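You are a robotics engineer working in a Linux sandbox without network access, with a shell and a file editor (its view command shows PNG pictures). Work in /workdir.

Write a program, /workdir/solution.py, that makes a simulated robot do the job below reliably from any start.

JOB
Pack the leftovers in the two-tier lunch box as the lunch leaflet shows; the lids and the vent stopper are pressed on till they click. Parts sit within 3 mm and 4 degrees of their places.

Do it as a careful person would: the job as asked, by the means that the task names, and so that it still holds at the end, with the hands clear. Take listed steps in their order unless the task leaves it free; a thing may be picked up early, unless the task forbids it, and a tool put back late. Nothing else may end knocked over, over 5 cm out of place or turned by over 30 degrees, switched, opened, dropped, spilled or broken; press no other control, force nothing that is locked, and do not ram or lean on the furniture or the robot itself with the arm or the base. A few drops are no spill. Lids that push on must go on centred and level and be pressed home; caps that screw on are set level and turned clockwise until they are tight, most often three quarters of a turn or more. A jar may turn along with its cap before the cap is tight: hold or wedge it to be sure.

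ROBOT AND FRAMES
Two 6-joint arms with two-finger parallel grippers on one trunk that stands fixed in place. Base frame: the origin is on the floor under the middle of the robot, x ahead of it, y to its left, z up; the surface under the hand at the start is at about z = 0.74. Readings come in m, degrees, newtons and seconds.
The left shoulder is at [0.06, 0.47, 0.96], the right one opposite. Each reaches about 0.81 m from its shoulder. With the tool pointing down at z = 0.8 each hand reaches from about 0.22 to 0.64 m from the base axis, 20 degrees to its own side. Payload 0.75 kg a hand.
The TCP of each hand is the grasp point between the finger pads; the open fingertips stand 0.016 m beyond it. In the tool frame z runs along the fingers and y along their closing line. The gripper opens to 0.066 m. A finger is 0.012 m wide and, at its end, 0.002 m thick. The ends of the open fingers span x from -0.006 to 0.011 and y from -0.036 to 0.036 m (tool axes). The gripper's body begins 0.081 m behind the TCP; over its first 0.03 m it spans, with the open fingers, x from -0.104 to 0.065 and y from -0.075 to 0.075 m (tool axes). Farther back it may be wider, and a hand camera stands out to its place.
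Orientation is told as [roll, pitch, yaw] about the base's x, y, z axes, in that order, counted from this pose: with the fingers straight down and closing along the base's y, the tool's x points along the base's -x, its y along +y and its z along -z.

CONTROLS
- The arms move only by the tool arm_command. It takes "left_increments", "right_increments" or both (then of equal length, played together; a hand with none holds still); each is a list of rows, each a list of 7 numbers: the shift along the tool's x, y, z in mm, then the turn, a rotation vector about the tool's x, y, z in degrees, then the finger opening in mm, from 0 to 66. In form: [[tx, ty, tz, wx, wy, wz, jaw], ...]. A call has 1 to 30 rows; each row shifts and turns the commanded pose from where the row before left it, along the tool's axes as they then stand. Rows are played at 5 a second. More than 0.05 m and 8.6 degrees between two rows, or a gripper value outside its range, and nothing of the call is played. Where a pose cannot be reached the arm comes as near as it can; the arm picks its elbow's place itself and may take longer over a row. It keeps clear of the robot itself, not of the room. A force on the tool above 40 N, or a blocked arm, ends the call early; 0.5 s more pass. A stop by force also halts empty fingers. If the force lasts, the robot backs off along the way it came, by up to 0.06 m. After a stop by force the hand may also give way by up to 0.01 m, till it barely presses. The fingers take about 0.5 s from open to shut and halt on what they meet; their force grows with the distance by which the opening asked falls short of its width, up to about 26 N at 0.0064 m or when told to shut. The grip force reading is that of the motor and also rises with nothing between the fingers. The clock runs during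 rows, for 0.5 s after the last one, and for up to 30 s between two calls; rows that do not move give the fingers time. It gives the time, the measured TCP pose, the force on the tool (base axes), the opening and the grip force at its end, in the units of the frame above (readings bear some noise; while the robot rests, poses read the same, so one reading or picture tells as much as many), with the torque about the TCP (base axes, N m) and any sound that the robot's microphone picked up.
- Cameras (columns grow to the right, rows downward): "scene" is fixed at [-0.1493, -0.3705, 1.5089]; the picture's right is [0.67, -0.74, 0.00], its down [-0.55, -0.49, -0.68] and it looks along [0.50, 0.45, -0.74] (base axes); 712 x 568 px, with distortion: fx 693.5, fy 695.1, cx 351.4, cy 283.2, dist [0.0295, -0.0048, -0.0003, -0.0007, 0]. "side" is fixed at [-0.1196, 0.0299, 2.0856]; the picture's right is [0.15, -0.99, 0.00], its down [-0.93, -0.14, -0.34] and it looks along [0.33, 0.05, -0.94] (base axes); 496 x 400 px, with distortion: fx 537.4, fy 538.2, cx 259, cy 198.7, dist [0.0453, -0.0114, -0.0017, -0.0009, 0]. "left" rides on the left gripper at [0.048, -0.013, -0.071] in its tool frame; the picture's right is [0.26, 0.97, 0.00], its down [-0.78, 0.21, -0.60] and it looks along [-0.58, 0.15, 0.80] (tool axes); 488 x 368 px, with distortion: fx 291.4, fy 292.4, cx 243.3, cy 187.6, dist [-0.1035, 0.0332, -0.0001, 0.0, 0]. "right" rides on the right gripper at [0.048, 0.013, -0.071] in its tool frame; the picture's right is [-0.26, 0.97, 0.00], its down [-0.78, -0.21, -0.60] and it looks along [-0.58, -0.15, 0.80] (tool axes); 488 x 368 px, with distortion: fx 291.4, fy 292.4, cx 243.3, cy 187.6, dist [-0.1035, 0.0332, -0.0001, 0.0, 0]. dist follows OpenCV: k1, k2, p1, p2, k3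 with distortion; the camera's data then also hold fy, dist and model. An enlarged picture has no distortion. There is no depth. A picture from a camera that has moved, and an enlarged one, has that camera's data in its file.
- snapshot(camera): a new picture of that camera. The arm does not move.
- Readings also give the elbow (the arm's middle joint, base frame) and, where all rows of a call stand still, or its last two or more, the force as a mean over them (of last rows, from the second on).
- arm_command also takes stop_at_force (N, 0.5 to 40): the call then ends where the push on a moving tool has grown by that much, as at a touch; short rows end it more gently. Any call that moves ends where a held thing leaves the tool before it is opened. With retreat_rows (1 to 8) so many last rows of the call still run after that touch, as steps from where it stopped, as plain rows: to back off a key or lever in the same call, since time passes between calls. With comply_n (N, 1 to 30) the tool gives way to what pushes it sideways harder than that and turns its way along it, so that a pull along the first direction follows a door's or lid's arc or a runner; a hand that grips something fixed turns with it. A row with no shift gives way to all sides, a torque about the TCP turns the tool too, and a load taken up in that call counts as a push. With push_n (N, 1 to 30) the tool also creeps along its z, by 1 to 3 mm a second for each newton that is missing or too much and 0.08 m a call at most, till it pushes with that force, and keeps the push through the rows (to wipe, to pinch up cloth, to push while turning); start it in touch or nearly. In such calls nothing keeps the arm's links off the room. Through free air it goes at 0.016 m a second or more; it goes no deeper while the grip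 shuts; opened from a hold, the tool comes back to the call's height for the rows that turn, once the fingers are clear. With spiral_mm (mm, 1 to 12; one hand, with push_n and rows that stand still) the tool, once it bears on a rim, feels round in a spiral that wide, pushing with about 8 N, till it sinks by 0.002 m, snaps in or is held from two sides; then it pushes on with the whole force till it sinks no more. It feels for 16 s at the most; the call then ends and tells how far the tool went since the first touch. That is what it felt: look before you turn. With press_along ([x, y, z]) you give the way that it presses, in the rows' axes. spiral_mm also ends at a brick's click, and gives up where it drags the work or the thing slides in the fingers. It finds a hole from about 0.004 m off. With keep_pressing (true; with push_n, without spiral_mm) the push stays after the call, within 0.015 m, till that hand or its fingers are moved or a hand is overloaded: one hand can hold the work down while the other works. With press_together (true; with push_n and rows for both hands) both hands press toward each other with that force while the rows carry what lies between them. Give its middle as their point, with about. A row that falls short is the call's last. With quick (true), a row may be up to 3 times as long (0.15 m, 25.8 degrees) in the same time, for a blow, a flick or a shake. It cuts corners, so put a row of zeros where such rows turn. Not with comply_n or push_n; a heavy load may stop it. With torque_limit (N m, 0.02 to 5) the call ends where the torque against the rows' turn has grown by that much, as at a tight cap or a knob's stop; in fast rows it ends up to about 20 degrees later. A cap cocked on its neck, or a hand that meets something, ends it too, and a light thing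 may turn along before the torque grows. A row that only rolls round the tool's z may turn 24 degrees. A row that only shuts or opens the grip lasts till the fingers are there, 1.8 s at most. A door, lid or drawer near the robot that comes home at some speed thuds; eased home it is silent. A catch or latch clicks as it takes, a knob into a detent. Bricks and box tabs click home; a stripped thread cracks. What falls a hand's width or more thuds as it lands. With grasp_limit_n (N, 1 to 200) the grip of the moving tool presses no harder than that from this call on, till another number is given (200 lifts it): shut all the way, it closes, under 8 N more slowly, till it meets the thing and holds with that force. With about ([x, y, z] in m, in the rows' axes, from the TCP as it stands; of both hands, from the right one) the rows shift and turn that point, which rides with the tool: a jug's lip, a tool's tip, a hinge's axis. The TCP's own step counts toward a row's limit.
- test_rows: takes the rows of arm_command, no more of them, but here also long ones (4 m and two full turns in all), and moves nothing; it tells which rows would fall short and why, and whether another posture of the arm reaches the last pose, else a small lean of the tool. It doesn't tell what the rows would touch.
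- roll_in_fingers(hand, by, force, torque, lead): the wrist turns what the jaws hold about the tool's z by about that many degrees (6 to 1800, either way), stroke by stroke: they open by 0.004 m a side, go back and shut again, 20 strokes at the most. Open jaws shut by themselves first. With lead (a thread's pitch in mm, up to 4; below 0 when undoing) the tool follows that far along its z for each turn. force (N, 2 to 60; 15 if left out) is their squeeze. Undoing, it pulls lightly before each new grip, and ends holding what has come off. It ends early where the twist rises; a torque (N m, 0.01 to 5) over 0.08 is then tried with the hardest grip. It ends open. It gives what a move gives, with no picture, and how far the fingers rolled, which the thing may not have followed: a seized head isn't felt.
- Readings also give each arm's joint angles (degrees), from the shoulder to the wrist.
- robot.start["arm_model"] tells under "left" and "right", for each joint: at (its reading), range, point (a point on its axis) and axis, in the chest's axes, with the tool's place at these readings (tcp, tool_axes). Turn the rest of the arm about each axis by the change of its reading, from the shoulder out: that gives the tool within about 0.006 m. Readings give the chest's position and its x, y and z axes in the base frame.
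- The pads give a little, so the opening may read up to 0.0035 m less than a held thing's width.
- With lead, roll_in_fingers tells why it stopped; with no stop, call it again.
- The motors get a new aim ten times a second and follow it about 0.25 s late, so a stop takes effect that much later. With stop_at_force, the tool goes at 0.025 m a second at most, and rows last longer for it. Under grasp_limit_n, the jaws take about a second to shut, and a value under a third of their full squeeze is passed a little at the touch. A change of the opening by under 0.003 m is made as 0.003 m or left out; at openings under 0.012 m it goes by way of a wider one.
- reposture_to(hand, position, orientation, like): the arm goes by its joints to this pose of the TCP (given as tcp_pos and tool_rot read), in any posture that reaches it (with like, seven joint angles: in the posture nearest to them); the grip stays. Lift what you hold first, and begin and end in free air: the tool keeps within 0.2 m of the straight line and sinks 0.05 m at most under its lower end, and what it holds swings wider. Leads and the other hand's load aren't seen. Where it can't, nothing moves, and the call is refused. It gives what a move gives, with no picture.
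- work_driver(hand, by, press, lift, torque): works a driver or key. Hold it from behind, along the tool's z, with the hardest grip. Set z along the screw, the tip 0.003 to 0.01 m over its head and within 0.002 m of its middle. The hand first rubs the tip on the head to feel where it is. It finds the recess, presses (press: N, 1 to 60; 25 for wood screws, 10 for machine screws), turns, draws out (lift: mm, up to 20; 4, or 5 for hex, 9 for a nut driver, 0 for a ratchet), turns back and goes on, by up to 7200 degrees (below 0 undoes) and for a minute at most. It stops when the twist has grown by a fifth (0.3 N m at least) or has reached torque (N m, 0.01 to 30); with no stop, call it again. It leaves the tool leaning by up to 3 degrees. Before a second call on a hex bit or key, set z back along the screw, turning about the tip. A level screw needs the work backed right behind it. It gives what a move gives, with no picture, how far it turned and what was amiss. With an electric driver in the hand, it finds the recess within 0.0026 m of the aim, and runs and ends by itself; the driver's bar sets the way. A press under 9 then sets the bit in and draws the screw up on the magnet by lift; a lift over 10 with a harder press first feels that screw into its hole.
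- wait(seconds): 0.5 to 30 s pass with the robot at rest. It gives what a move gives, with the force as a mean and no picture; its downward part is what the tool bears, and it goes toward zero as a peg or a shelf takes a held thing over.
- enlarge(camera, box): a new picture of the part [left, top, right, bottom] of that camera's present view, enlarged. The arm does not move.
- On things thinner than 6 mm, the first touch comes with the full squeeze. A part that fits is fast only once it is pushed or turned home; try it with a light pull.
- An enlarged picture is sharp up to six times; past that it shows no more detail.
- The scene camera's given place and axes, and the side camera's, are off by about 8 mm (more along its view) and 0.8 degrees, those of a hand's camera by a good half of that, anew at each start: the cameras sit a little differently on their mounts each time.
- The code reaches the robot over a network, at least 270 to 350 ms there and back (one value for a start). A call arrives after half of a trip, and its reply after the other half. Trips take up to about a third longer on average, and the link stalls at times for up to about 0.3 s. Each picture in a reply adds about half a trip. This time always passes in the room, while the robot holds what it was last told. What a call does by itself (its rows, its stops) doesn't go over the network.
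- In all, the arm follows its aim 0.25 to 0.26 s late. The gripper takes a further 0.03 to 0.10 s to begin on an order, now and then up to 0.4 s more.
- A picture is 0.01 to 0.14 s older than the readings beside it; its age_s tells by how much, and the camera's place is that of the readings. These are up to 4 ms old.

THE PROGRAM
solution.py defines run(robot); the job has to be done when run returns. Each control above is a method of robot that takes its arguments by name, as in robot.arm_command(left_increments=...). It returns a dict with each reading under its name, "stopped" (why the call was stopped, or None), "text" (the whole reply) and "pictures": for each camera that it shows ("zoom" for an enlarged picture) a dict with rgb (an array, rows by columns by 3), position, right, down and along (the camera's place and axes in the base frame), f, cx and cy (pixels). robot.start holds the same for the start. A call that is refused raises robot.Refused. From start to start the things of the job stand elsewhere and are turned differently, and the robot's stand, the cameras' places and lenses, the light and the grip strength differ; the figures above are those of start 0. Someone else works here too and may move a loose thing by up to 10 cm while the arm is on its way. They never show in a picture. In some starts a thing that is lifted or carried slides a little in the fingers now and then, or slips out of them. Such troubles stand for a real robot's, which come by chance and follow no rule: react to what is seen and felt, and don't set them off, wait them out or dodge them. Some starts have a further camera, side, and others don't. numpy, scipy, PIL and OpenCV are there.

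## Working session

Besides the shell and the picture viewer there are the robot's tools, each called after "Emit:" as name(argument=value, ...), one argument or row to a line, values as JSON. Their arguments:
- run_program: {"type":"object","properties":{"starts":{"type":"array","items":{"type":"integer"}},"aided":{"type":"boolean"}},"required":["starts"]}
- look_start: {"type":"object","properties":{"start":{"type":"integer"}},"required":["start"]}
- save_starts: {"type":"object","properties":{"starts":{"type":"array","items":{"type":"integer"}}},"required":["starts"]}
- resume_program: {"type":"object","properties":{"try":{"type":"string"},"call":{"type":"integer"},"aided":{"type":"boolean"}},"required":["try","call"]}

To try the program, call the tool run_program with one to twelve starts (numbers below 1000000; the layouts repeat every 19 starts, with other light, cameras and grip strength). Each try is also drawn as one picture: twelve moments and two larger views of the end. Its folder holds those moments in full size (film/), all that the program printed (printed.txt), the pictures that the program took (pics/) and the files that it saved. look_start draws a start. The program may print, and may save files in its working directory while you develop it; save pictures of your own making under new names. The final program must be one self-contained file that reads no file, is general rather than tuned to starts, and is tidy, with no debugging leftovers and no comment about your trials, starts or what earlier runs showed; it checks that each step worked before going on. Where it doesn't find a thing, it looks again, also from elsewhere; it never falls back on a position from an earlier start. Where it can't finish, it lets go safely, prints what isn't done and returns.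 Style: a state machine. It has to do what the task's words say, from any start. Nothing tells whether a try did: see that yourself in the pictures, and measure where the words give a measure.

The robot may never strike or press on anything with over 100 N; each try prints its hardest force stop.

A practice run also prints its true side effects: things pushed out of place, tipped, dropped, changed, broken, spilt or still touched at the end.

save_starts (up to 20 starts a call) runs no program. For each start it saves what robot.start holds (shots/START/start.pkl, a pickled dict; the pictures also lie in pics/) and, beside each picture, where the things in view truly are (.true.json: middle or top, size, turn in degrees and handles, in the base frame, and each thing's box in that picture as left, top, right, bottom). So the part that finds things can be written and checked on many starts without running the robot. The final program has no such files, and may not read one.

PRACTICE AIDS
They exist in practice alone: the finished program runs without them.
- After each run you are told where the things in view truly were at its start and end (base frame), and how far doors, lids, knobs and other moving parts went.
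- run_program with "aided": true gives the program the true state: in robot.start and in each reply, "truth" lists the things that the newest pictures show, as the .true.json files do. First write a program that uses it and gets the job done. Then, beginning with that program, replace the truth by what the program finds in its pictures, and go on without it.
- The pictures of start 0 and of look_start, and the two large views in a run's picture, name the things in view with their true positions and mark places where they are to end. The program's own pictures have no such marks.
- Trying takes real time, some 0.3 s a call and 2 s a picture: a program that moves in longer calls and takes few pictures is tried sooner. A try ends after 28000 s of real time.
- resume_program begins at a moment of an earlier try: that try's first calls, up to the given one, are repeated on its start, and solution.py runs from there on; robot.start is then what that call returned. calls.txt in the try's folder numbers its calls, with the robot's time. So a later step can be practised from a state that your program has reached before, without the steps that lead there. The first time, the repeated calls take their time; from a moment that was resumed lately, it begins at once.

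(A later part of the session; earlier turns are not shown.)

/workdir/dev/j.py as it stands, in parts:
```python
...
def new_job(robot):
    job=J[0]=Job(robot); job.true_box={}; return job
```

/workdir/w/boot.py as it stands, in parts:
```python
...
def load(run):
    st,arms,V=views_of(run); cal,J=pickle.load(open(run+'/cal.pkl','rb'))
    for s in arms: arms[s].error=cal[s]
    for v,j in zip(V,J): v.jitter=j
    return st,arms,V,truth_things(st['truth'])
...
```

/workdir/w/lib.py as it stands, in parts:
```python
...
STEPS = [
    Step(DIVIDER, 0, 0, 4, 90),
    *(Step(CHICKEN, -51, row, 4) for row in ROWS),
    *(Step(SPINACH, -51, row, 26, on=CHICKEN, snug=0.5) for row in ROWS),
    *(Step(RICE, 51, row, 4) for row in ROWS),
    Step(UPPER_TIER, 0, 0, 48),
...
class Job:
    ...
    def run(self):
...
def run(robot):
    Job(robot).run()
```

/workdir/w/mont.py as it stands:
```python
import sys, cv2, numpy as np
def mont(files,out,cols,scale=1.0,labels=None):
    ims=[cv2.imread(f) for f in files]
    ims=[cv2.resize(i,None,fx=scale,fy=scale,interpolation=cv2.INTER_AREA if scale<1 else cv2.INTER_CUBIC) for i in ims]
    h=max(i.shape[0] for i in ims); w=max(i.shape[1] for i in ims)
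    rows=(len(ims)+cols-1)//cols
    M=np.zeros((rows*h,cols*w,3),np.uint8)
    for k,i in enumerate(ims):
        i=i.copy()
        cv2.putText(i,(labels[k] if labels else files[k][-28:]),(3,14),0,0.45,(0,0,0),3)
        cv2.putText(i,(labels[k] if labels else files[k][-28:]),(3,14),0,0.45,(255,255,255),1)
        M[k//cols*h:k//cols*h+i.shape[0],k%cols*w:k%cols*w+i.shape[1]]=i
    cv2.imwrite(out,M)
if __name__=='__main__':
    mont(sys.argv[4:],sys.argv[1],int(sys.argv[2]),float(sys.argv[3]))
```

```bash
cd /workdir
cat > dev/a2.py <<'E'
def exp(robot):
    del STEPS[5:]
    new_job(robot).run()
    raise SystemError('dev end')
E
cat > dev/a1.py <<'E'
def exp(robot):
    new_job(robot).run()
    raise SystemError('dev end')
E
./build.sh dev/j.py dev/a2.py; cat src/60_planning.py src/70_eyes.py
```

```text
# ---------------------------------------------------------------- planning

RELEASE = 3.5 * MM  # the fingers let go with this much play
HOVER_ROOM = 14 * MM
NEAR_BODY = 0.235
OVERSHOOT = MM * np.array([-10.0, 0.0, -18.0])  # how far toward the robot's body a command may lead the tool
RELAY_COST, BARE_TABLE_COST = 3.0, 6.0
SIGHT = np.array([0.0, -0.27, 1.0])  # a line of sight, in the camera's axes, that passes well clear of the fingers


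def backed(tool, distance):
    """A tool pose, drawn back along the fingers."""
    return tool @ pose(-distance * UP)


def tool_pose(x, y, z, yaw, pitch):
    return pose((x, y, z), tool_rotation(yaw * DEG, pitch * DEG))


def parking(arm):
    return tool_pose(0.30, 0.42 * arm.outward, 1.0, -35 * arm.outward, 5)


def release_opening(hold):
    return max(hold.width + RELEASE, 13 * MM)


class Leg:
    """One carry by one arm: the thing, taken as its twin, is set down at place.

    The last leg ends at the thing's goal, or by its offset beside or above it. A short one only shifts
    the thing there from close by.
    """

    def __init__(self, arm, twin, grip, opening, place, cost):
        self.arm, self.twin, self.grip, self.opening, self.place, self.cost = arm, twin, grip, opening, place, cost
        self.last, self.short, self.offset = True, False, np.zeros(3)

    @property
    def closing_line(self):
        """The level direction in which the fingers stand apart when they let go."""
        line = (self.place @ self.grip)[:3, 1] * (1, 1, 0)
        return line / norm(line)


class Planner:
    """Chooses arms, grips and ways."""

    def __init__(self, scene, arms):
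        self.scene, self.arms = scene, arms
        # After a setback the costs are shaken by whim, so that another grip or view gets its turn.
        self.whim, self.dice = 0.0, np.random.default_rng(0)

    def room(self, tools, gap, ignore=(), load=None):
        """Least distance from the hand, and the points of its load, to the things, for each tool pose."""
        points, radii = hand_points(gap)
        if load is not None:
            points, radii = np.vstack([points, load]), np.r_[radii, np.zeros(len(load))]
        rooms = []
        for batch in np.array_split(tools, len(tools) // 100 + 1):
            world = points @ batch[:, :3, :3].transpose(0, 2, 1) + batch[:, None, :3, 3]
            rooms.append((self.scene.clearance(world, ignore, HOVER_ROOM + 7 * MM) - radii).min(1))
        return np.concatenate(rooms)

    def make_way(self, arm):
        """Parks the other arm."""
        for other in self.arms:
            if other is not arm and norm((other.tool - parking(other))[:3, 3]) > 60 * MM:
                other.follow(self.way(other, parking(other)))

    def reaches(self, arm, target, opening, caution=1.0):
        """Whether an arm can come down to a pose, also by the robot's own word where its body is near."""
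        near = apply(target, hand_points(opening)[0])[:, 0].min() < NEAR_BODY
        try:
            path = arm.line([raised(target, 80 * MM), shifted(target, near * caution * OVERSHOOT)], 60 * MM)
        except OutOfReach:
            return False
        if near:
            self.make_way(arm)
        return not near or arm.allows(path, opening)

    def awkwardness(self, arm, tools, gap, ignore):
        """A cost for each tool pose, which is infinite where the arm cannot work from it."""
        lean = np.arccos(np.clip(-tools[..., 2, 2], -1, 1))
        wrist = tools[..., :3, 3] - arm.WRIST * tools[..., :3, 2] - arm.shoulder
        reach = np.maximum(np.linalg.norm(wrist, axis=-1), np.linalg.norm(wrist + 60 * MM * UP, axis=-1))
        roll = wrap(np.arctan2(-tools[..., 0, 1], tools[..., 1, 1]) - np.arctan2(wrist[..., 1], wrist[..., 0]))
        cost = (lean / (20 * DEG)) ** 2 + (np.maximum(reach - 0.555, 0) / 0.025) ** 2 + (roll / (170 * DEG)) ** 4
        cost += self.whim * self.dice.random(cost.shape)
        cost[(lean > 55 * DEG) | (reach > arm.SPAN - 4 * MM) | (np.abs(roll) > 160 * DEG)] = np.inf
        possible = np.isfinite(cost)
        if possible.any():
            there = tools[possible]
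            stations = there, backed(there, 50 * MM), pose(25 * MM * UP) @ there
            room = np.min([self.room(station, gap, ignore) for station in stations], 0)
            cost[possible] += np.where(room > 0.3 * MM, (np.maximum(5 * MM - room, 0) / (2.5 * MM)) ** 2, np.inf)
        return cost

    def options(self, arm, kind, where, gap, ignore):
        """Tool poses and their costs for a thing at a pose, by grip and twin."""
        tools = where @ np.array(kind.twins)[None] @ np.array(kind.hold.grips)[:, None]
        return tools, self.awkwardness(arm, tools, gap, ignore) + np.array(kind.hold.tolls)[:, None]

    def picks(self, arm, kind, where, ignore):
        """Like options, with a wide or else a narrow opening, which is returned too."""
        wide, narrow = min(WIDE_OPEN, kind.hold.width + 14 * MM), release_opening(kind.hold) + 2 * MM
        tools, costs = self.options(arm, kind, where, wide, ignore)
        tight = self.options(arm, kind, where, narrow, ignore)[1] + 1.5
        costs[np.isinf(tight)] = np.inf  # the fingers would close on something else
        return tools, np.minimum(costs, tight), np.where(costs <= tight, wide, narrow)

    def places(self, arm, kind, where, ignore):
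        opening = release_opening(kind.hold)
        tools, costs = self.options(arm, kind, where, opening, ignore)
        return tools, costs, np.full(costs.shape, opening)

    def best_leg(self, arm, kind, picks, places, caution, bound=np.inf):
        """The cheapest pair of a pick and a place with the same grip, or None if none costs less than bound."""
        while True:
            totals = picks[1].min(1) + places[1].min(1)
            grip = totals.argmin()
            if totals[grip] >= bound:
                return None
            pick, place = (grip, picks[1][grip].argmin()), (grip, places[1][grip].argmin())
            if not self.reaches(arm, picks[0][pick], picks[2][pick], caution):
                picks[1][pick] = np.inf
            elif not self.reaches(arm, places[0][place], places[2][place], caution):
                places[1][place] = np.inf
            else:
                return Leg(arm, kind.twins[pick[1]], kind.hold.grips[grip], picks[2][pick],
                           places[0][place] @ inverse(kind.hold.grips[grip]), totals[grip])

    def spots(self, thing, arms, goal, count=2):
        """Free places, well apart, where a thing can be left for some arms; best on the tray or the mat."""
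        scene, kind = self.scene, thing.kind
        known = np.vstack([other.points[:, :2] for other in scene.things if other.kind not in (DECK, LEAFLET)])
        border = cv2.convexHull(known.astype(np.float32))
        grid = product(*(np.arange(low, high, 15 * MM) for low, high in zip(known.min(0), known.max(0))))
        ranked = []
        for x, y in grid:
            reach = max(norm(arm.shoulder[:2] - (x, y)) for arm in arms)
            if reach < 0.68 and cv2.pointPolygonTest(border, (x, y), True) > kind.size[0] / 2:
                basin = scene.under((x, y, 1.0), thing)
                if basin is None or basin.kind in FIXTURES:
                    cost = max(reach, 0.52) + 0.05 * norm(thing.middle[:2] - (x, y))
                    ranked.append((cost, x, y, scene.ground((x, y, 1.0), thing)))
        ranked.sort()
        outline = kind.footprint + 5 * MM * UP
        found = []
        for yaw in yaw_of(goal) + np.arange(0, kind.period or 0.1, np.pi / 4):
            wheres = np.array([flat_pose(x, y, z, yaw) for _, x, y, z in ranked]).reshape(-1, 4, 4)
            points = outline @ wheres[:, :3, :3].transpose(0, 2, 1) + wheres[:, None, :3, 3]
            wheres = wheres[scene.free(points, thing)]
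            bare = wheres[:, 2, 3] < TABLE_Z + MM
            for group in (wheres[~bare], wheres[bare]):
                for _ in range(count):
                    found += list(group[:1])
                    group = group[np.linalg.norm((group - group[:1])[:, :2, 3], axis=1) > 40 * MM]
        return found

    def trouble(self, thing, goal):
        """A rough cost for choosing between like things: a near and upright one comes first."""
        return norm(thing.middle - goal[:3, 3]) + 0.2 * tilt_of(thing.pose) + self.whim * self.dice.random()

    def plan(self, thing, goal, caution):
        """The next leg that takes a thing toward its goal, or None."""
        kind, ignore = thing.kind, [thing]
        picks = {arm: self.picks(arm, kind, thing.pose, ignore) for arm in self.arms}
        places = {arm: self.places(arm, kind, goal, ignore) for arm in self.arms}
        upright = tilt_of(thing.pose) < 30 * DEG
        legs = [self.best_leg(arm, kind, picks[arm], places[arm], caution) for arm in self.arms if upright]
        best = min(filter(None, legs), key=lambda leg: leg.cost, default=None)
        for first, second in product(self.arms, repeat=2):
            pick, place = picks[first][1].min(), places[second][1].min()
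            if pick + place + RELAY_COST >= (best.cost if best else np.inf):
                continue
            for spot in self.spots(thing, (first, second), goal):
                toll = RELAY_COST + BARE_TABLE_COST * (spot[2, 3] < TABLE_Z + MM)
                bound = (best.cost if best else np.inf) - toll
                if pick + place >= bound:
                    continue
                onward = self.best_leg(second, kind, self.picks(second, kind, spot, ignore), places[second],
                                       caution, bound - pick)
                leg = onward and self.best_leg(first, kind, picks[first], self.places(first, kind, spot, ignore),
                                               caution, bound - onward.cost)
                if leg:
                    best, leg.last = leg, False
                    leg.cost += onward.cost + toll
        return best

    def touch(self, thing):
        """The best arm to press a thing home, and the tool's pose in the thing's frame."""
        kind, choices = thing.kind, []
        grips = (np.array(kind.twins)[None] @ np.array(kind.press.grips)[:, None]).reshape(-1, 4, 4)
        for arm in self.arms:
            costs = self.awkwardness(arm, thing.pose @ grips, kind.press.gap, self.scene.all_of(kind))
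            choices += [(cost, arm, grip) for cost, grip in zip(costs, grips) if cost < np.inf]
        for _, arm, grip in sorted(choices, key=lambda choice: choice[0]):
            if self.reaches(arm, thing.pose @ grip, kind.press.gap):
                return arm, grip
        raise OutOfReach()

    def vantages(self, point, distance):
        """Up to three arms and tool poses for looking down on a point: from above first, then from other sides."""
        arm = min(self.arms, key=lambda arm: norm(arm.shoulder - point))
        tools = np.array([pose(rotation=tool_rotation(yaw * DEG, pitch * DEG))
                          for yaw in range(-180, 180, 15) for pitch in range(-30, 25, 6)])
        cameras = tools @ arm.mount
        sights = cameras[:, :3, :3] @ SIGHT / norm(SIGHT)
        tools[:, :3, 3] = point - distance * sights - cameras[:, :3, 3]
        costs, slants = self.awkwardness(arm, tools, WIDE_OPEN, ()), np.arccos(-sights[:, 2])
        yaws = np.array([yaw_of(tool) for tool in tools])
        for usual_slant in (15 * DEG, 45 * DEG, 45 * DEG):
            ranked = np.argsort(costs + (slants / usual_slant) ** 2)[:np.isfinite(costs).sum()]
            best = next((index for index in ranked if self.reaches(arm, tools[index], WIDE_OPEN)), None)
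            if best is None:
                return
            yield arm, tools[best]
            costs[(np.abs(wrap(yaws - yaws[best])) < 70 * DEG) | (sights @ sights[best] > np.cos(15 * DEG))] = np.inf

    def hover(self, tool, gap, load):
        """The lowest pose straight above a tool pose from which on the hand and its load stay well clear."""
        return self.first_clear([raised(tool, height) for height in np.arange(0, 160, 2) * MM], gap, load)

    def stand_off(self, tool):
        """Likewise along the fingers, for the empty hand at any opening."""
        return self.first_clear([backed(tool, back) for back in np.arange(24, 160, 4) * MM], WIDE_OPEN, TIP[None])

    def afar(self, tool, load):
        """A pose well back from a tool pose, for a first view of the place."""
        tools = np.array([backed(tool, 110 * MM), backed(tool, 70 * MM), raised(tool, 60 * MM)])
        return tools[np.minimum(self.room(tools, WIDE_OPEN, load=load), 9 * MM).argmax()]

    def first_clear(self, tools, gap, load):
        near = self.room(np.array(tools), gap, self.scene.all_of(DECK, LEAFLET), load) < HOVER_ROOM
        return tools[min(len(tools) - 1, np.flatnonzero(near).max(initial=-1) + 1)]

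    def way(self, arm, target):
        """Joint readings that take the hand and its load over all things to a pose."""
        load = arm.load_points
        points = np.vstack([hand_points(WIDE_OPEN)[0], *([load] if arm.load else [])])
        skyline = max(thing.points[:, 2].max() for thing in self.scene.things if thing.kind not in FIXTURES)
        ways = []
        for inward, lift in product((0.0, 0.1, -0.08), (22 * MM + 0.8 * arm.overhang, 60 * MM)):
            ends = [raised(end, max(0.0, skyline + lift - apply(end, points)[:, 2].min()))
                    for end in (arm.tool, target)]
            corners = [ends[0], *(shifted(end, (-inward, 0, 0)) for end in ends if inward), ends[1]]
            try:
                rise, whole = len(arm.line(corners[:1], 35 * MM)), arm.line([*corners, target], 35 * MM)
                across = whole[max(0, rise - 2):len(arm.line(corners, 35 * MM))]
            except OutOfReach:
                continue
            room = self.room(np.array([arm.true_tool(q) for q in across]), WIDE_OPEN, load=load).min()
            if room > 8 * MM:
                return whole
            ways.append((room, whole))
        room, whole = max(ways, key=lambda way: way[0], default=(-1.0, None))
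        if room < 0:
            raise OutOfReach()
        return whole


# ---------------------------------------------------------------- looking from close by

WHOLE, ROUND_SIGHT = (0.0, 0.0, 1.0, 1.0), (0.25, 0.03, 0.75, 0.53)  # parts of a hand camera's picture
SWINGS = np.radians([0, 6, -6, 12, -12, 18, -18, 24, -24, 30, -30])


class Eyes:
    """Takes series of pictures with a hand camera, and keeps the scene and the arm's calibration true to them."""

    def __init__(self, robot, scene):
        self.robot, self.scene = robot, scene
        self.arm, self.views, self.beliefs = None, [], []

    def picture(self, arm, part=WHOLE):
        height, width = self.robot.start["pictures"][arm.side]["rgb"].shape[:2]
        box = np.multiply(part, (width, height, width, height)).round().astype(int).tolist()
        return self.robot.enlarge(camera=arm.side, box=box)["pictures"]["zoom"]

    def begin(self, arm, doubts, error=None):
        """Starts a series in one posture of the arm, whose error may be known. Some things may be off by a doubt."""
        arm.error = arm.expected = arm.surveyed if error is None else error
        arm.spread = arm.LOCAL_SPREAD * (1.0 if error is None else 0.4)
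        self.arm, self.views = arm, []
        packed = [thing for thing in self.scene.packed() if thing not in doubts]
        self.beliefs = [Belief([thing], doubts.get(thing, leeway(0.7, 0.3, 0.7)))
                        for thing in self.scene.things if thing not in packed and thing.kind not in FIXTURES]
        if packed:
            self.beliefs.append(Belief(packed, leeway(1.5, 0.1, 0.7)))

    def look(self, part=WHOLE):
        view = View(self.arm, self.picture(self.arm, part), self.scene.things)
        view.hide_fingers()
        if self.arm.load:
            self.fit_load(view)
        self.views.append(view)
        things = [thing for thing in self.scene.in_the_open() if thing.kind not in FIXTURES]
        for reach in (14, 7, 4, 3):
            sightings = [Sighting(view, thing, reach) for view in self.views for thing in things]
            things = list(dict.fromkeys(s.thing for s in sightings if s.visible))
            clear = [s for s in sightings if s.visible > 8 and len(s.points) > 0.4 * s.visible]
            adjust(clear, self.beliefs, [self.arm], max(1.0, reach / 3), 2)

    def fit_load(self, view):
        """Finds how the thing in the fingers sits, and hides it in the view. A long thing may have swung round."""
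        arm, thing = view.arm, view.arm.load
        tool, sway = arm.true_tool(view.q), thing.kind.hold.sway
        spread = np.r_[1.2 * MM, 0.4 * MM, 2.5 * MM, sway, sway, DEG if thing.kind.period else 0.0]
        pads, trials = tool @ pose(TIP / 2), []
        view.things = ()
        for swing in SWINGS:
            thing.pose = pads @ small_pose(np.r_[0, 0, 0, 0, swing, 0]) @ inverse(pads) @ tool @ arm.held
            quality, _ = fit(thing, [view], spread, (20, 10, 5, 4), pads)
            trials.append((quality - 0.15 * bool(swing), thing.pose))
            if not swing and (quality > 0.7 or arm.overhang < 15 * MM):
                break
        thing.pose = max(trials, key=lambda trial: trial[0])[1]
        view.things = self.scene.things
        arm.held = inverse(tool) @ thing.pose
        for body in thing.kind.bodies:
            local = apply(inverse(view.camera) @ thing.pose, body)
            view.cover(view.pixels(np.c_[local[:, :2], np.maximum(local[:, 2], 0.01)]), 3)

    def misses(self, thing):
        """Whether the newest view shows that a thing is not where it should be, or that it fits better close by.

        The box is judged together with what is in it.
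        """
        view, group = self.views[-1], [thing]
        if thing.packed and thing.kind in (LOWER_TIER, *COVERS):
            group = [member for member in self.scene.in_the_open() if member.packed]
        quality, seen = agreement([Sighting(view, member, 3) for member in group])
        if seen < 0.15 or quality < 0.45:
            return seen >= 0.15
        quality = max(quality, agreement([Sighting(view, thing, 3)])[0])
        if quality > 0.85:
            return False
        foot = np.r_[thing.middle[:2], thing.points[:, 2].min()]
        with self.scene.without(group):
            rivals = self.scene.locate(thing.kind, [view], foot, 60 * MM)
        return any(other > quality + 0.15 and norm((rival.middle - thing.middle)[:2]) > 6 * MM
                   for other, rival in rivals)
```

Emit:
run_program(
  starts=[1009],
  aided=true,
)

```text
start 1009: the program crashed; ended at 638 s after 337 calls; force stops 0; side effects: none; picture: runs/028_start1009/film.png
truly, at the start (base frame, m): lower lunch box tier middle [0.365, 0.08, 0.767], turned -83.0 degrees; upper lunch box tier middle [0.426, 0.32, 0.771], turned -90.0 degrees; divider middle [0.27, 0.463, 0.762], turned -90.0 degrees; leftover chicken piece middle [0.233, -0.105, 0.755], turned -95.0 degrees; leftover spinach clump middle [0.306, -0.088, 0.752], turned -90.0 degrees; rice ball middle [0.306, -0.222, 0.76], turned -90.0 degrees; sauce pot middle [0.384, -0.088, 0.757], turned -90.0 degrees; fluted cup middle [0.463, -0.09, 0.755], turned -90.0 degrees; small plum middle [0.463, -0.234, 0.759], turned -90.0 degrees; divider middle [0.537, 0.509, 0.75], turned -169.0 degrees; leftover chicken piece middle [0.233, -0.21, 0.755], turned -85.0 degrees; leftover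 spinach clump middle [0.306, -0.156, 0.752], turned -10.0 degrees; rice ball middle [0.306, -0.292, 0.76], turned -10.0 degrees; sauce pot middle [0.384, -0.156, 0.757], turned -90.0 degrees; fluted cup middle [0.555, -0.254, 0.751], turned 74.0 degrees; small plum middle [0.463, -0.296, 0.759], turned -90.0 degrees
truly, at the end (base frame, m): lower lunch box tier middle [0.364, 0.08, 0.767], turned -83.0 degrees; upper lunch box tier middle [0.426, 0.32, 0.771], turned -90.0 degrees; divider middle [0.363, 0.081, 0.762], turned -83.0 degrees; leftover chicken piece middle [0.39, 0.135, 0.755], turned -83.0 degrees; leftover spinach clump middle [0.306, -0.088, 0.752], turned -90.0 degrees; rice ball middle [0.306, -0.222, 0.76], turned -90.0 degrees; sauce pot middle [0.384, -0.088, 0.757], turned -90.0 degrees; fluted cup middle [0.463, -0.09, 0.755], turned -90.0 degrees; small plum middle [0.463, -0.234, 0.759], turned -90.0 degrees; divider middle [0.537, 0.509, 0.75], turned -169.0 degrees; leftover chicken piece middle [0.35, 0.128, 0.755], turned -66.0 degrees; leftover spinach clump middle [0.306, -0.156, 0.752], turned -10.0 degrees; rice ball middle [0.306, -0.292, 0.76], turned -10.0 degrees; sauce pot middle [0.384, -0.156, 0.757], turned -90.0 degrees; fluted cup middle [0.555, -0.254, 0.751], turned 74.0 degrees; small plum middle [0.463, -0.296, 0.759], turned -90.0 degrees
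Not done: chicken piece, spinach clump, spinach clump
Traceback (most recent call last):
  File "solution.py", line 2080, in run
    try: exp(robot)
         ~~~^^^^^^^
  File "solution.py", line 2176, in exp
    raise SystemError('dev end')
SystemError: dev end
```

```bash
cd /workdir; grep -vE "^  (settle|others)" runs/028_start1009/dev.txt | cut -c1-210 | head -230
```

```text
> survey divider call 0 t=0
  missing []
> claim_box divider call 36 t=88
> plan divider call 36 t=88
  leg left last cost 0.0 pick [ 0.    0.   -0.09] place [336.58  77.55 780.21] [0.   0.   6.46] open 17 cpu 0.1
> preview divider call 37 t=102
  look 39 cal (-0.0 0.0 -0.1|0.0 0.1 -0.1) box (-0.4 0.3 -0.0|-0.0 -0.0 -0.1) low:104/106 +4
  look 41 cal (-0.1 0.2 -0.2|0.0 0.0 -0.1) box (-0.3 0.2 -0.0|-0.0 -0.0 -0.2) low:111/111 +1
> approach divider call 41 t=108
  look 43 cal (-1.4 -0.9 -0.4|-0.3 0.5 0.2) box (0.0 0.0 0.0|0.0 0.0 0.0) div:55/56 +3
  look 45 cal (-1.8 -0.4 -1.1|-0.1 0.4 0.1) box (0.0 0.0 0.0|0.0 0.0 0.0) div:69/77 +1
> grasp divider call 45 t=114
  gap 1.9 (0.9 0.0 0.3|0.0 0.0 0.0)
> carry divider call 50 t=119
  load q1.00 seen0.36 (-0.2 0.1 0.7|-0.0 0.2 0.1) gap 1.9
  look 52 cal (-0.1 0.1 0.1|-0.0 0.1 -0.0) box (-0.1 0.2 -0.0|0.0 -0.0 0.1) low:92/96 +4
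  load q1.00 seen0.36 (-0.4 0.2 1.6|-0.0 0.3 0.2) gap 1.9
  look 54 cal (-0.1 0.2 -0.0|-0.0 0.0 -0.0) box (0.1 0.1 -0.0|0.0 0.0 0.2) low:98/98 upp:7/20 +1
> set_down divider call 54 t=127
  lower 66 entry 55 (-0.7 0.6 0.3|-0.1 -0.1 -0.0) F [-1.8  1.8  0.2]
> release divider call 66 t=145
> check divider call 69 t=148
  look 72 cal (-0.0 0.0 -0.1|0.0 -0.0 0.0) box (-0.8 -0.1 0.0|-0.0 -0.0 0.5) low:140/143 div:50/53 +10
  look 73 cal (-0.1 0.3 0.6|0.1 -0.0 0.0) box (-0.8 0.3 0.0|0.0 0.0 0.5) low:207/207 div:78/85 +0
> tick_off divider call 73 t=153
  RESULT divider [ 0.1 -0.5  3.9] yaw -0.0 TRUE [-1.1 -0.9  4. ] yaw 0 tilt 0 corr 0 setb 0
> plan chicken piece call 73 t=153
  leg right relay cost 9.2 pick [14.   10.   84.53] place [ 251.59 -126.33  766.97] [14.   10.    6.95] open 54 cpu 3.1
> approach chicken piece call 115 t=170
  look 117 cal (0.2 -0.1 0.1|0.0 -0.0 0.0) box (-0.4 -0.4 -0.0|-0.0 -0.0 0.1) chi:62/62 low:18/27 +7
  look 119 cal (0.3 -0.0 0.3|0.0 -0.0 0.0) box (-0.3 -0.2 -0.0|-0.0 -0.0 0.0) chi:98/103 +2
> grasp chicken piece call 119 t=175
  gap 38.1 (0.6 0.0 0.9|0.0 0.0 0.0)
> carry chicken piece call 125 t=185
  load q0.96 seen0.80 (0.4 0.5 1.8|-0.0 -0.0 0.4) gap 38.1
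  look 127 cal (0.2 -0.4 -0.2|-0.1 0.0 -0.1) box (0.1 -0.6 -0.0|-0.0 -0.0 0.2) div:6/15 +6
  load q0.91 seen0.79 (0.6 0.6 1.1|-0.0 -0.0 0.5) gap 38.1
  look 129 cal (0.3 -0.5 -0.5|-0.1 0.0 -0.1) box (0.0 0.0 0.0|0.0 0.0 0.0)  +4
> set_down chicken piece call 129 t=194
  lower 133 entry 3 (0.1 0.3 0.7|0.1 0.1 -0.0) F [-0.6 -1.9 -1.5]
> release chicken piece call 133 t=200
> plan chicken piece call 136 t=203
  leg left last cost 4.0 pick [  14.    -10.   -173.05] place [379.74 134.89 769.6 ] [ 14.   -10.   -83.02] open 54 cpu 0.5
> preview chicken piece call 138 t=206
  look 140 cal (-0.1 0.5 -0.1|0.2 0.1 0.0) box (0.2 0.6 -0.0|0.0 0.0 -0.2) low:100/100 +9
  look 142 cal (0.1 1.0 -0.3|0.2 0.1 0.0) box (0.2 0.5 -0.0|0.0 0.0 -0.2) pot:5/14 low:84/85 +8
> approach chicken piece call 142 t=212
  look 144 cal (0.5 0.2 -0.1|0.0 -0.2 -0.1) box (0.0 0.0 0.0|0.0 0.0 0.0) chi:52/56 +5
  look 146 cal (0.7 0.3 -0.4|-0.0 -0.0 -0.0) box (0.0 0.0 0.0|0.0 0.0 0.0) chi:61/87 +5
> grasp chicken piece call 146 t=218
  gap 38.7 (0.4 0.0 0.3|0.0 0.0 0.0)
> carry chicken piece call 153 t=227
  load q0.49 seen0.80 (0.4 -0.0 1.7|-0.0 -0.0 -0.7) gap 37.5
  look 155 cal (0.2 1.0 -0.3|0.2 0.1 0.0) box (0.0 0.4 -0.0|0.0 -0.0 -0.0) low:51/51 +5
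  load q0.43 seen0.81 (0.1 -0.0 2.6|0.0 -0.0 -1.1) gap 37.5
  look 157 cal (0.2 1.2 -0.3|0.2 0.1 0.0) box (0.0 0.1 -0.0|0.0 -0.0 0.0) low:59/59 +5
> set_down chicken piece call 157 t=236
  lower 170 entry 45 (0.1 -0.0 1.5|0.1 0.1 0.1) F [-1.3  2.   0.6]
> release chicken piece call 170 t=255
> check chicken piece call 173 t=259
  look 176 cal (-0.1 0.3 0.2|0.1 -0.0 0.0) box (0.1 -0.5 -0.0|-0.0 0.0 0.1) low:140/143 chi:46/46 +10
  look 177 cal (-0.3 0.4 0.7|0.1 -0.0 -0.0) box (0.1 -0.4 -0.0|-0.0 0.0 0.1) low:208/208 chi:95/95 +1
> tick_off chicken piece call 177 t=263
  RESULT chicken piece [-51.   31.2   4. ] yaw 0.6 TRUE [-51.5  31.5   4. ] yaw 0 tilt 0 corr 0 setb 0
> plan chicken piece call 177 t=263
  leg right relay cost 8.3 pick [ 14.  -10.   93.9] place [ 241.91 -105.23  768.41] [ 14.   -10.   141.93] open 54 cpu 1.2
> approach chicken piece call 198 t=272
  look 200 cal (-0.2 -0.3 -0.0|-0.1 0.0 0.1) box (-0.0 -0.5 -0.0|-0.0 -0.0 -0.1) chi:59/59 low:25/32 +8
  look 202 cal (-0.4 -0.5 -0.6|-0.1 -0.0 0.1) box (-0.2 -0.6 -0.0|0.0 -0.0 -0.2) chi:83/96 +2
> grasp chicken piece call 202 t=277
  gap 38.7 (0.1 0.0 0.4|0.0 0.0 0.0)
> carry chicken piece call 207 t=283
  load q0.76 seen0.79 (-1.8 0.5 0.7|-0.0 -0.0 0.1) gap 38.7
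  look 209 cal (-0.2 -0.0 -0.0|-0.0 0.0 0.1) box (0.3 -0.1 -0.0|0.0 -0.0 0.0) low:12/12 div:18/38 +1
  load q0.85 seen0.79 (-2.0 0.6 1.6|-0.0 0.0 -0.2) gap 38.7
  look 211 cal (-0.1 -0.1 -0.2|0.0 0.1 -0.0) box (0.4 -0.2 -0.0|0.0 -0.0 0.0)  +1
> set_down chicken piece call 211 t=291
  lower 217 entry 3 (-0.4 -0.4 -0.6|-0.1 0.0 0.0) F [ 1.   2.2 -0.9]
> release chicken piece call 217 t=300
> plan chicken piece call 220 t=303
  leg left last cost 2.9 pick [-17.   -10.   -38.07] place [326.55 127.97 770.46] [-17.   -10.   -83.22] open 54 cpu 0.2
> preview chicken piece call 222 t=307
  look 224 cal (0.2 0.1 0.1|0.1 -0.1 0.0) box (-0.0 1.0 -0.0|0.0 -0.0 0.0) low:113/114 chi:18/19 +15
  look 226 cal (-0.1 0.3 -0.2|0.1 -0.0 0.0) box (-0.1 0.9 -0.0|-0.0 -0.0 0.0) pot:7/15 low:116/123 chi:22/23 +12
> approach chicken piece call 226 t=312
  look 228 cal (0.1 -0.0 -0.5|0.0 -0.1 0.0) box (0.0 0.0 0.0|0.0 0.0 0.0) chi:53/56 +12
  look 230 cal (0.2 0.2 -0.0|0.1 -0.0 0.0) box (-0.3 -0.3 -0.0|0.0 0.0 0.1) chi:77/89 +9
> grasp chicken piece call 230 t=317
  STOPPED stopped in row 5 (left hand): the held thing left the tool; the commanded pose is now the measured one
  EXC Interrupted  ['grasp', 'move', 'follow', 'play']
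  SETBACK 1 grasp chicken piece -> recover call 237
> recover chicken piece call 237 t=327
> dropped chicken piece call 239 t=330
  SETBACK 2 dropped chicken piece -> search call 242
> search chicken piece call 242 t=332
  look 248 cal (0.4 0.0 -0.1|0.0 0.1 -0.1) box (0.0 0.0 0.0|0.0 0.0 0.0)  +10
  look 250 cal (0.1 -0.1 -0.1|0.0 0.0 0.0) box (-0.4 -0.2 -0.0|0.0 0.0 -0.1) low:7/13 +6
  look 252 cal (-0.1 -0.1 0.1|0.0 0.1 0.0) box (-0.3 0.0 -0.0|0.0 0.0 0.1) low:29/29 +5
> plan chicken piece call 252 t=346
  leg left last cost 4.2 pick [-17.     0.   -34.38] place [325.74 125.94 769.14] [-17.     0.   -82.99] open 54 cpu 0.6
> preview chicken piece call 254 t=350
  look 256 cal (0.0 0.0 0.3|0.1 -0.1 0.1) box (0.6 0.1 -0.0|0.0 0.0 -0.2) low:125/125 chi:15/15 +15
  look 258 cal (-0.1 0.3 0.0|0.1 -0.0 0.1) box (0.5 0.1 -0.0|-0.0 0.0 -0.2) low:114/128 ric:11/26 chi:17/19 +7
> approach chicken piece call 258 t=356
  look 260 cal (0.0 -0.1 0.4|-0.0 -0.1 0.0) box (0.0 0.0 0.0|0.0 0.0 0.0) chi:58/58 +12
  look 262 cal (0.2 -0.1 0.3|-0.0 -0.1 0.0) box (0.0 0.0 0.0|0.0 0.0 0.0) chi:85/91 +9
> grasp chicken piece call 262 t=361
  gap 37.8 (1.5 0.0 3.3|0.0 0.0 0.0)
> carry chicken piece call 271 t=373
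  load q0.95 seen0.81 (0.4 -0.7 4.9|0.0 -0.0 1.0) gap 37.8
  look 273 cal (-0.0 0.2 0.4|0.1 -0.1 0.1) box (-0.4 0.2 -0.0|0.0 0.0 -0.4) low:65/65 +13
  STOPPED stopped in row 6 (left hand): the held thing left the tool; the commanded pose is now the measured one
  EXC Interrupted  ['carry', 'close_in', 'move', 'follow', 'play']
  SETBACK 3 carry chicken piece -> recover call 274
> recover chicken piece call 274 t=380
> dropped chicken piece call 276 t=381
  SETBACK 4 dropped chicken piece -> search call 279
> search chicken piece call 279 t=384
  look 284 cal (0.0 0.6 -0.5|0.2 0.1 0.0) box (0.2 0.5 -0.0|0.0 -0.0 0.4) low:114/114 +6
  look 286 cal (0.1 0.5 -0.6|0.1 0.1 -0.0) box (0.2 0.4 -0.0|-0.0 -0.0 0.4) low:85/89 +4
  look 289 cal (0.2 0.3 -0.9|0.2 0.1 -0.0) box (0.2 0.4 -0.0|-0.0 -0.0 0.4) low:144/146 +5
> plan chicken piece call 289 t=398
  SETBACK 5 plan chicken piece -> search call 289
> search chicken piece call 289 t=398
  look 291 cal (0.5 0.3 -0.4|-0.0 0.1 -0.0) box (0.4 -0.7 0.0|0.0 -0.0 -0.1) low:162/164 +10
  look 293 cal (0.2 0.4 -0.3|0.0 0.1 0.0) box (0.4 -0.5 -0.0|0.0 -0.0 -0.1) low:93/93 +6
  look 296 cal (0.5 0.2 -0.0|0.0 0.0 -0.0) box (0.5 -0.4 -0.0|-0.0 -0.0 -0.2) low:129/130 +5
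> plan chicken piece call 296 t=413
  SETBACK 6 plan chicken piece -> search call 296
> search chicken piece call 296 t=414
  look 301 cal (0.1 0.4 -0.8|-0.0 0.2 0.0) box (-0.5 -0.3 0.0|0.0 -0.0 0.2) low:147/147 +9
  look 303 cal (0.2 0.3 -0.6|0.0 0.1 0.0) box (-0.4 -0.2 0.0|-0.0 -0.0 0.2) low:84/84 +5
  look 305 cal (0.2 0.4 0.1|-0.0 0.1 -0.1) box (-0.3 0.2 -0.0|0.0 -0.0 0.1) low:140/142 +5
> plan chicken piece call 305 t=428
  SETBACK 7 plan chicken piece -> search call 305
> search chicken piece call 305 t=428
  look 308 cal (-0.1 0.1 -0.2|0.0 0.0 -0.1) box (-0.3 -0.3 0.0|0.0 -0.0 -0.1) low:164/165 +5
  look 310 cal (0.0 0.1 -0.7|0.1 0.1 0.0) box (-0.1 -0.1 -0.0|0.0 -0.0 0.0) low:99/100 +8
  look 313 cal (0.2 0.3 -0.7|0.1 0.1 0.0) box (-0.1 0.1 0.0|-0.0 -0.0 -0.0) low:132/132 +5
> plan chicken piece call 313 t=443
  SETBACK 8 plan chicken piece -> search call 313
> search chicken piece call 313 t=443
  look 317 cal (0.2 0.2 -0.2|0.0 0.0 -0.0) box (-0.2 -0.1 0.0|-0.0 -0.0 0.0) low:160/165 +5
  look 319 cal (0.2 0.4 -0.8|0.1 0.1 0.0) box (0.0 -0.1 0.0|-0.0 -0.0 0.0) low:149/149 +4
  look 321 cal (0.2 0.3 -0.7|0.1 0.1 0.0) box (0.0 0.1 -0.0|0.0 -0.0 0.0) low:103/103 +14
> plan chicken piece call 321 t=456
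  SETBACK 9 plan chicken piece -> search call 321
> search chicken piece call 321 t=457
  look 323 cal (0.2 -0.2 -0.5|-0.1 0.0 -0.0) box (-0.0 -1.0 0.0|-0.0 -0.0 0.0) low:153/158 +4
  look 325 cal (0.1 0.8 -0.2|0.1 0.1 0.0) box (0.1 0.3 -0.0|0.0 -0.0 0.0) low:92/93 +16
  look 327 cal (0.3 0.9 -0.4|0.1 0.1 0.0) box (0.2 0.4 -0.0|0.0 -0.0 -0.0) low:104/107 +6
> plan chicken piece call 327 t=469
  SETBACK 10 plan chicken piece -> search call 327
> search chicken piece call 327 t=469
  look 330 cal (0.4 0.4 -0.3|-0.1 0.1 0.0) box (-0.1 -0.9 0.0|0.0 -0.0 0.0) low:173/175 +9
  look 332 cal (0.4 0.2 0.3|0.0 0.0 -0.0) box (-0.1 -0.5 0.0|0.0 -0.0 -0.0) low:121/128 +4
  look 334 cal (0.2 0.2 0.1|0.1 0.0 -0.0) box (-0.1 -0.5 0.0|-0.0 -0.0 -0.0) low:85/85 +4
> plan chicken piece call 334 t=482
  SETBACK 11 plan chicken piece -> finish call 334
> finish chicken piece call 334 t=482
> report chicken piece call 337 t=487
```

```bash
cd /workdir; R=runs/028_start1009; python3 w/mont.py w/m.png 3 0.8 $R/ov/0127.jpg $R/ov/0146.jpg $R/ov/0155.jpg $R/ov/0157.jpg $R/ov/0209.jpg $R/ov/0230.jpg $R/ov/0262.jpg $R/ov/0273.jpg $R/ov/0293.jpg
python3 - <<'E'
import pickle
st,log=pickle.load(open('/workdir/runs/028_start1009/log.pkl','rb'))
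for i,(n,k,r,p) in enumerate(log,1):
    if 120<=i<=126 or 147<=i<=156 or 203<=i<=208 or 231<=i<=238 or 263<=i<=275:
        side='left' if 'left_increments' in k else 'right'
        print(i,n,{a:b for a,b in k.items() if 'incre' not in a and a!='box'},side,r.get(side+'_finger_gap'),r.get(side+'_gripper_force'),r.get(side+'_tcp_pos'),r.get(side+'_ft_force'),r.get('time_s'),r['stopped'])
E
```

```text
120 arm_command {} right 0.0539 0.0 [0.2414, -0.087, 0.7973] [0.9, 0.3, -0.1] 213.7 None
121 arm_command {} right 0.0539 0.1 [0.2387, -0.09, 0.7868] [-0.2, -0.3, 0.1] 215.6 None
122 arm_command {} right 0.0539 0.0 [0.2338, -0.0937, 0.7666] [-0.8, -3.1, 0.1] 217.8 None
123 arm_command {} right 0.0539 0.0 [0.2344, -0.0923, 0.7662] [0.9, 1.8, 0.7] 219.4 None
124 arm_command {'grasp_limit_n': 4} right 0.0381 5.3 [0.2346, -0.092, 0.7662] [-0.8, -1.7, 0.1] 221.6 None
125 arm_command {} right 0.0381 5.9 [0.235, -0.0927, 0.7785] [-1.2, 0.0, -2.3] 223.8 None
126 arm_command {} right 0.0381 5.5 [0.2782, -0.1479, 0.8837] [-1.2, -1.2, -2.5] 228.1 None
147 arm_command {} left 0.0536 0.1 [0.2484, -0.1155, 0.797] [-3.8, 6.9, -1.3] 265.5 None
148 arm_command {} left 0.0536 0.1 [0.2474, -0.1202, 0.7913] [1.0, -1.6, -0.9] 267.3 None
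149 arm_command {} left 0.0536 0.1 [0.2446, -0.1257, 0.7719] [-3.0, 10.0, 0.9] 269.6 None
150 arm_command {} left 0.0539 0.1 [0.2444, -0.1254, 0.7688] [0.1, 0.1, 1.1] 271.2 None
151 arm_command {} left 0.0536 0.2 [0.2432, -0.1257, 0.7698] [2.1, -6.3, -0.8] 272.8 None
152 arm_command {'grasp_limit_n': 4} left 0.0387 3.0 [0.2434, -0.126, 0.7698] [-0.1, 0.4, -0.6] 275.0 None
153 arm_command {} left 0.0387 3.0 [0.2433, -0.1254, 0.7797] [1.7, -3.1, -0.9] 276.8 None
154 arm_command {} left 0.0375 4.5 [0.3536, 0.1468, 0.9264] [1.7, -1.9, -0.4] 281.7 None
155 enlarge {'camera': 'left'} right None None None None None None
156 arm_command {} left 0.0375 4.7 [0.3808, 0.1317, 0.825] [0.3, -0.6, -0.4] 284.8 None
203 arm_command {} right 0.0539 0.0 [0.245, -0.2101, 0.8014] [0.4, 0.1, -1.6] 339.6 None
204 arm_command {} right 0.0539 0.0 [0.2409, -0.2077, 0.7888] [-1.0, 0.0, -0.7] 341.4 None
205 arm_command {} right 0.0539 0.0 [0.2351, -0.2056, 0.7686] [-0.2, 0.4, -1.4] 343.6 None
206 arm_command {'grasp_limit_n': 4} right 0.0387 3.0 [0.2353, -0.2054, 0.7688] [0.4, -0.2, -0.5] 345.8 None
207 arm_command {} right 0.0387 2.9 [0.2353, -0.2044, 0.7806] [1.2, 1.2, -1.9] 347.9 None
208 arm_command {} right 0.0387 3.1 [0.2752, -0.091, 0.8852] [-0.5, -0.5, -1.0] 351.4 None
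231 arm_command {} left 0.0536 0.1 [0.2503, -0.1014, 0.8006] [-1.5, 3.7, -0.9] 392.1 None
232 arm_command {} left 0.0536 0.1 [0.2491, -0.1057, 0.7904] [2.1, -6.3, -1.0] 394.0 None
233 arm_command {} left 0.0536 0.1 [0.2483, -0.1037, 0.7883] [0.4, 0.1, -1.3] 395.6 None
234 arm_command {} left 0.0536 0.2 [0.248, -0.1116, 0.7702] [2.5, -7.6, 1.6] 397.9 None
235 arm_command {} left 0.0536 0.0 [0.2471, -0.111, 0.7703] [0.8, -1.7, 0.7] 399.7 None
236 arm_command {'grasp_limit_n': 4} left 0.0384 2.3 [0.2469, -0.1119, 0.7709] [-2.5, 5.4, 0.2] 401.9 None
237 arm_command {} left 0.0226 0.1 [0.2474, -0.1114, 0.7848] [1.2, -5.2, 0.6] 404.3 stopped in row 5 (left hand): the held thing left the tool; the commanded pose is now the measured one
238 arm_command {} left 0.0 8.8 [0.2451, -0.1051, 0.7886] [0.1, 0.6, -3.2] 406.3 None
263 arm_command {} left 0.0539 0.0 [0.2473, -0.1152, 0.8003] [3.1, -7.8, 0.9] 457.7 None
264 arm_command {} left 0.0539 0.1 [0.246, -0.1168, 0.791] [-2.5, 5.4, -1.1] 459.7 None
265 arm_command {} left 0.0539 0.1 [0.2458, -0.1168, 0.7907] [-4.5, 7.8, -0.2] 461.3 None
266 arm_command {} left 0.0539 0.1 [0.2433, -0.1218, 0.7687] [2.8, -6.4, 0.8] 463.5 None
267 arm_command {} left 0.0539 0.1 [0.2431, -0.1215, 0.7708] [-3.1, 10.2, 0.2] 465.2 None
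268 arm_command {} left 0.0539 0.0 [0.2434, -0.1221, 0.7714] [-3.7, 9.1, 0.2] 466.8 None
269 arm_command {} left 0.0536 0.1 [0.2431, -0.1221, 0.7686] [-1.5, 4.8, 0.3] 468.4 None
270 arm_command {'grasp_limit_n': 4} left 0.0378 5.5 [0.2434, -0.1228, 0.7715] [-2.7, 8.1, -0.5] 470.8 None
271 arm_command {} left 0.0378 6.0 [0.2433, -0.1224, 0.7822] [-2.2, 6.5, -1.6] 472.6 None
272 arm_command {} left 0.0378 5.1 [0.3614, 0.1266, 0.9303] [-1.5, 1.1, -0.7] 476.7 None
273 enlarge {'camera': 'left'} right None None None None None None
274 arm_command {} left 0.0214 0.1 [0.3295, 0.1234, 0.8226] [0.5, -1.2, 2.0] 479.8 stopped in row 6 (left hand): the held thing left the tool; the commanded pose is now the measured one
275 arm_command {} left 0.0 26.3 [0.3259, 0.1273, 0.8333] [0.1, 1.0, -4.5] 481.8 None
```

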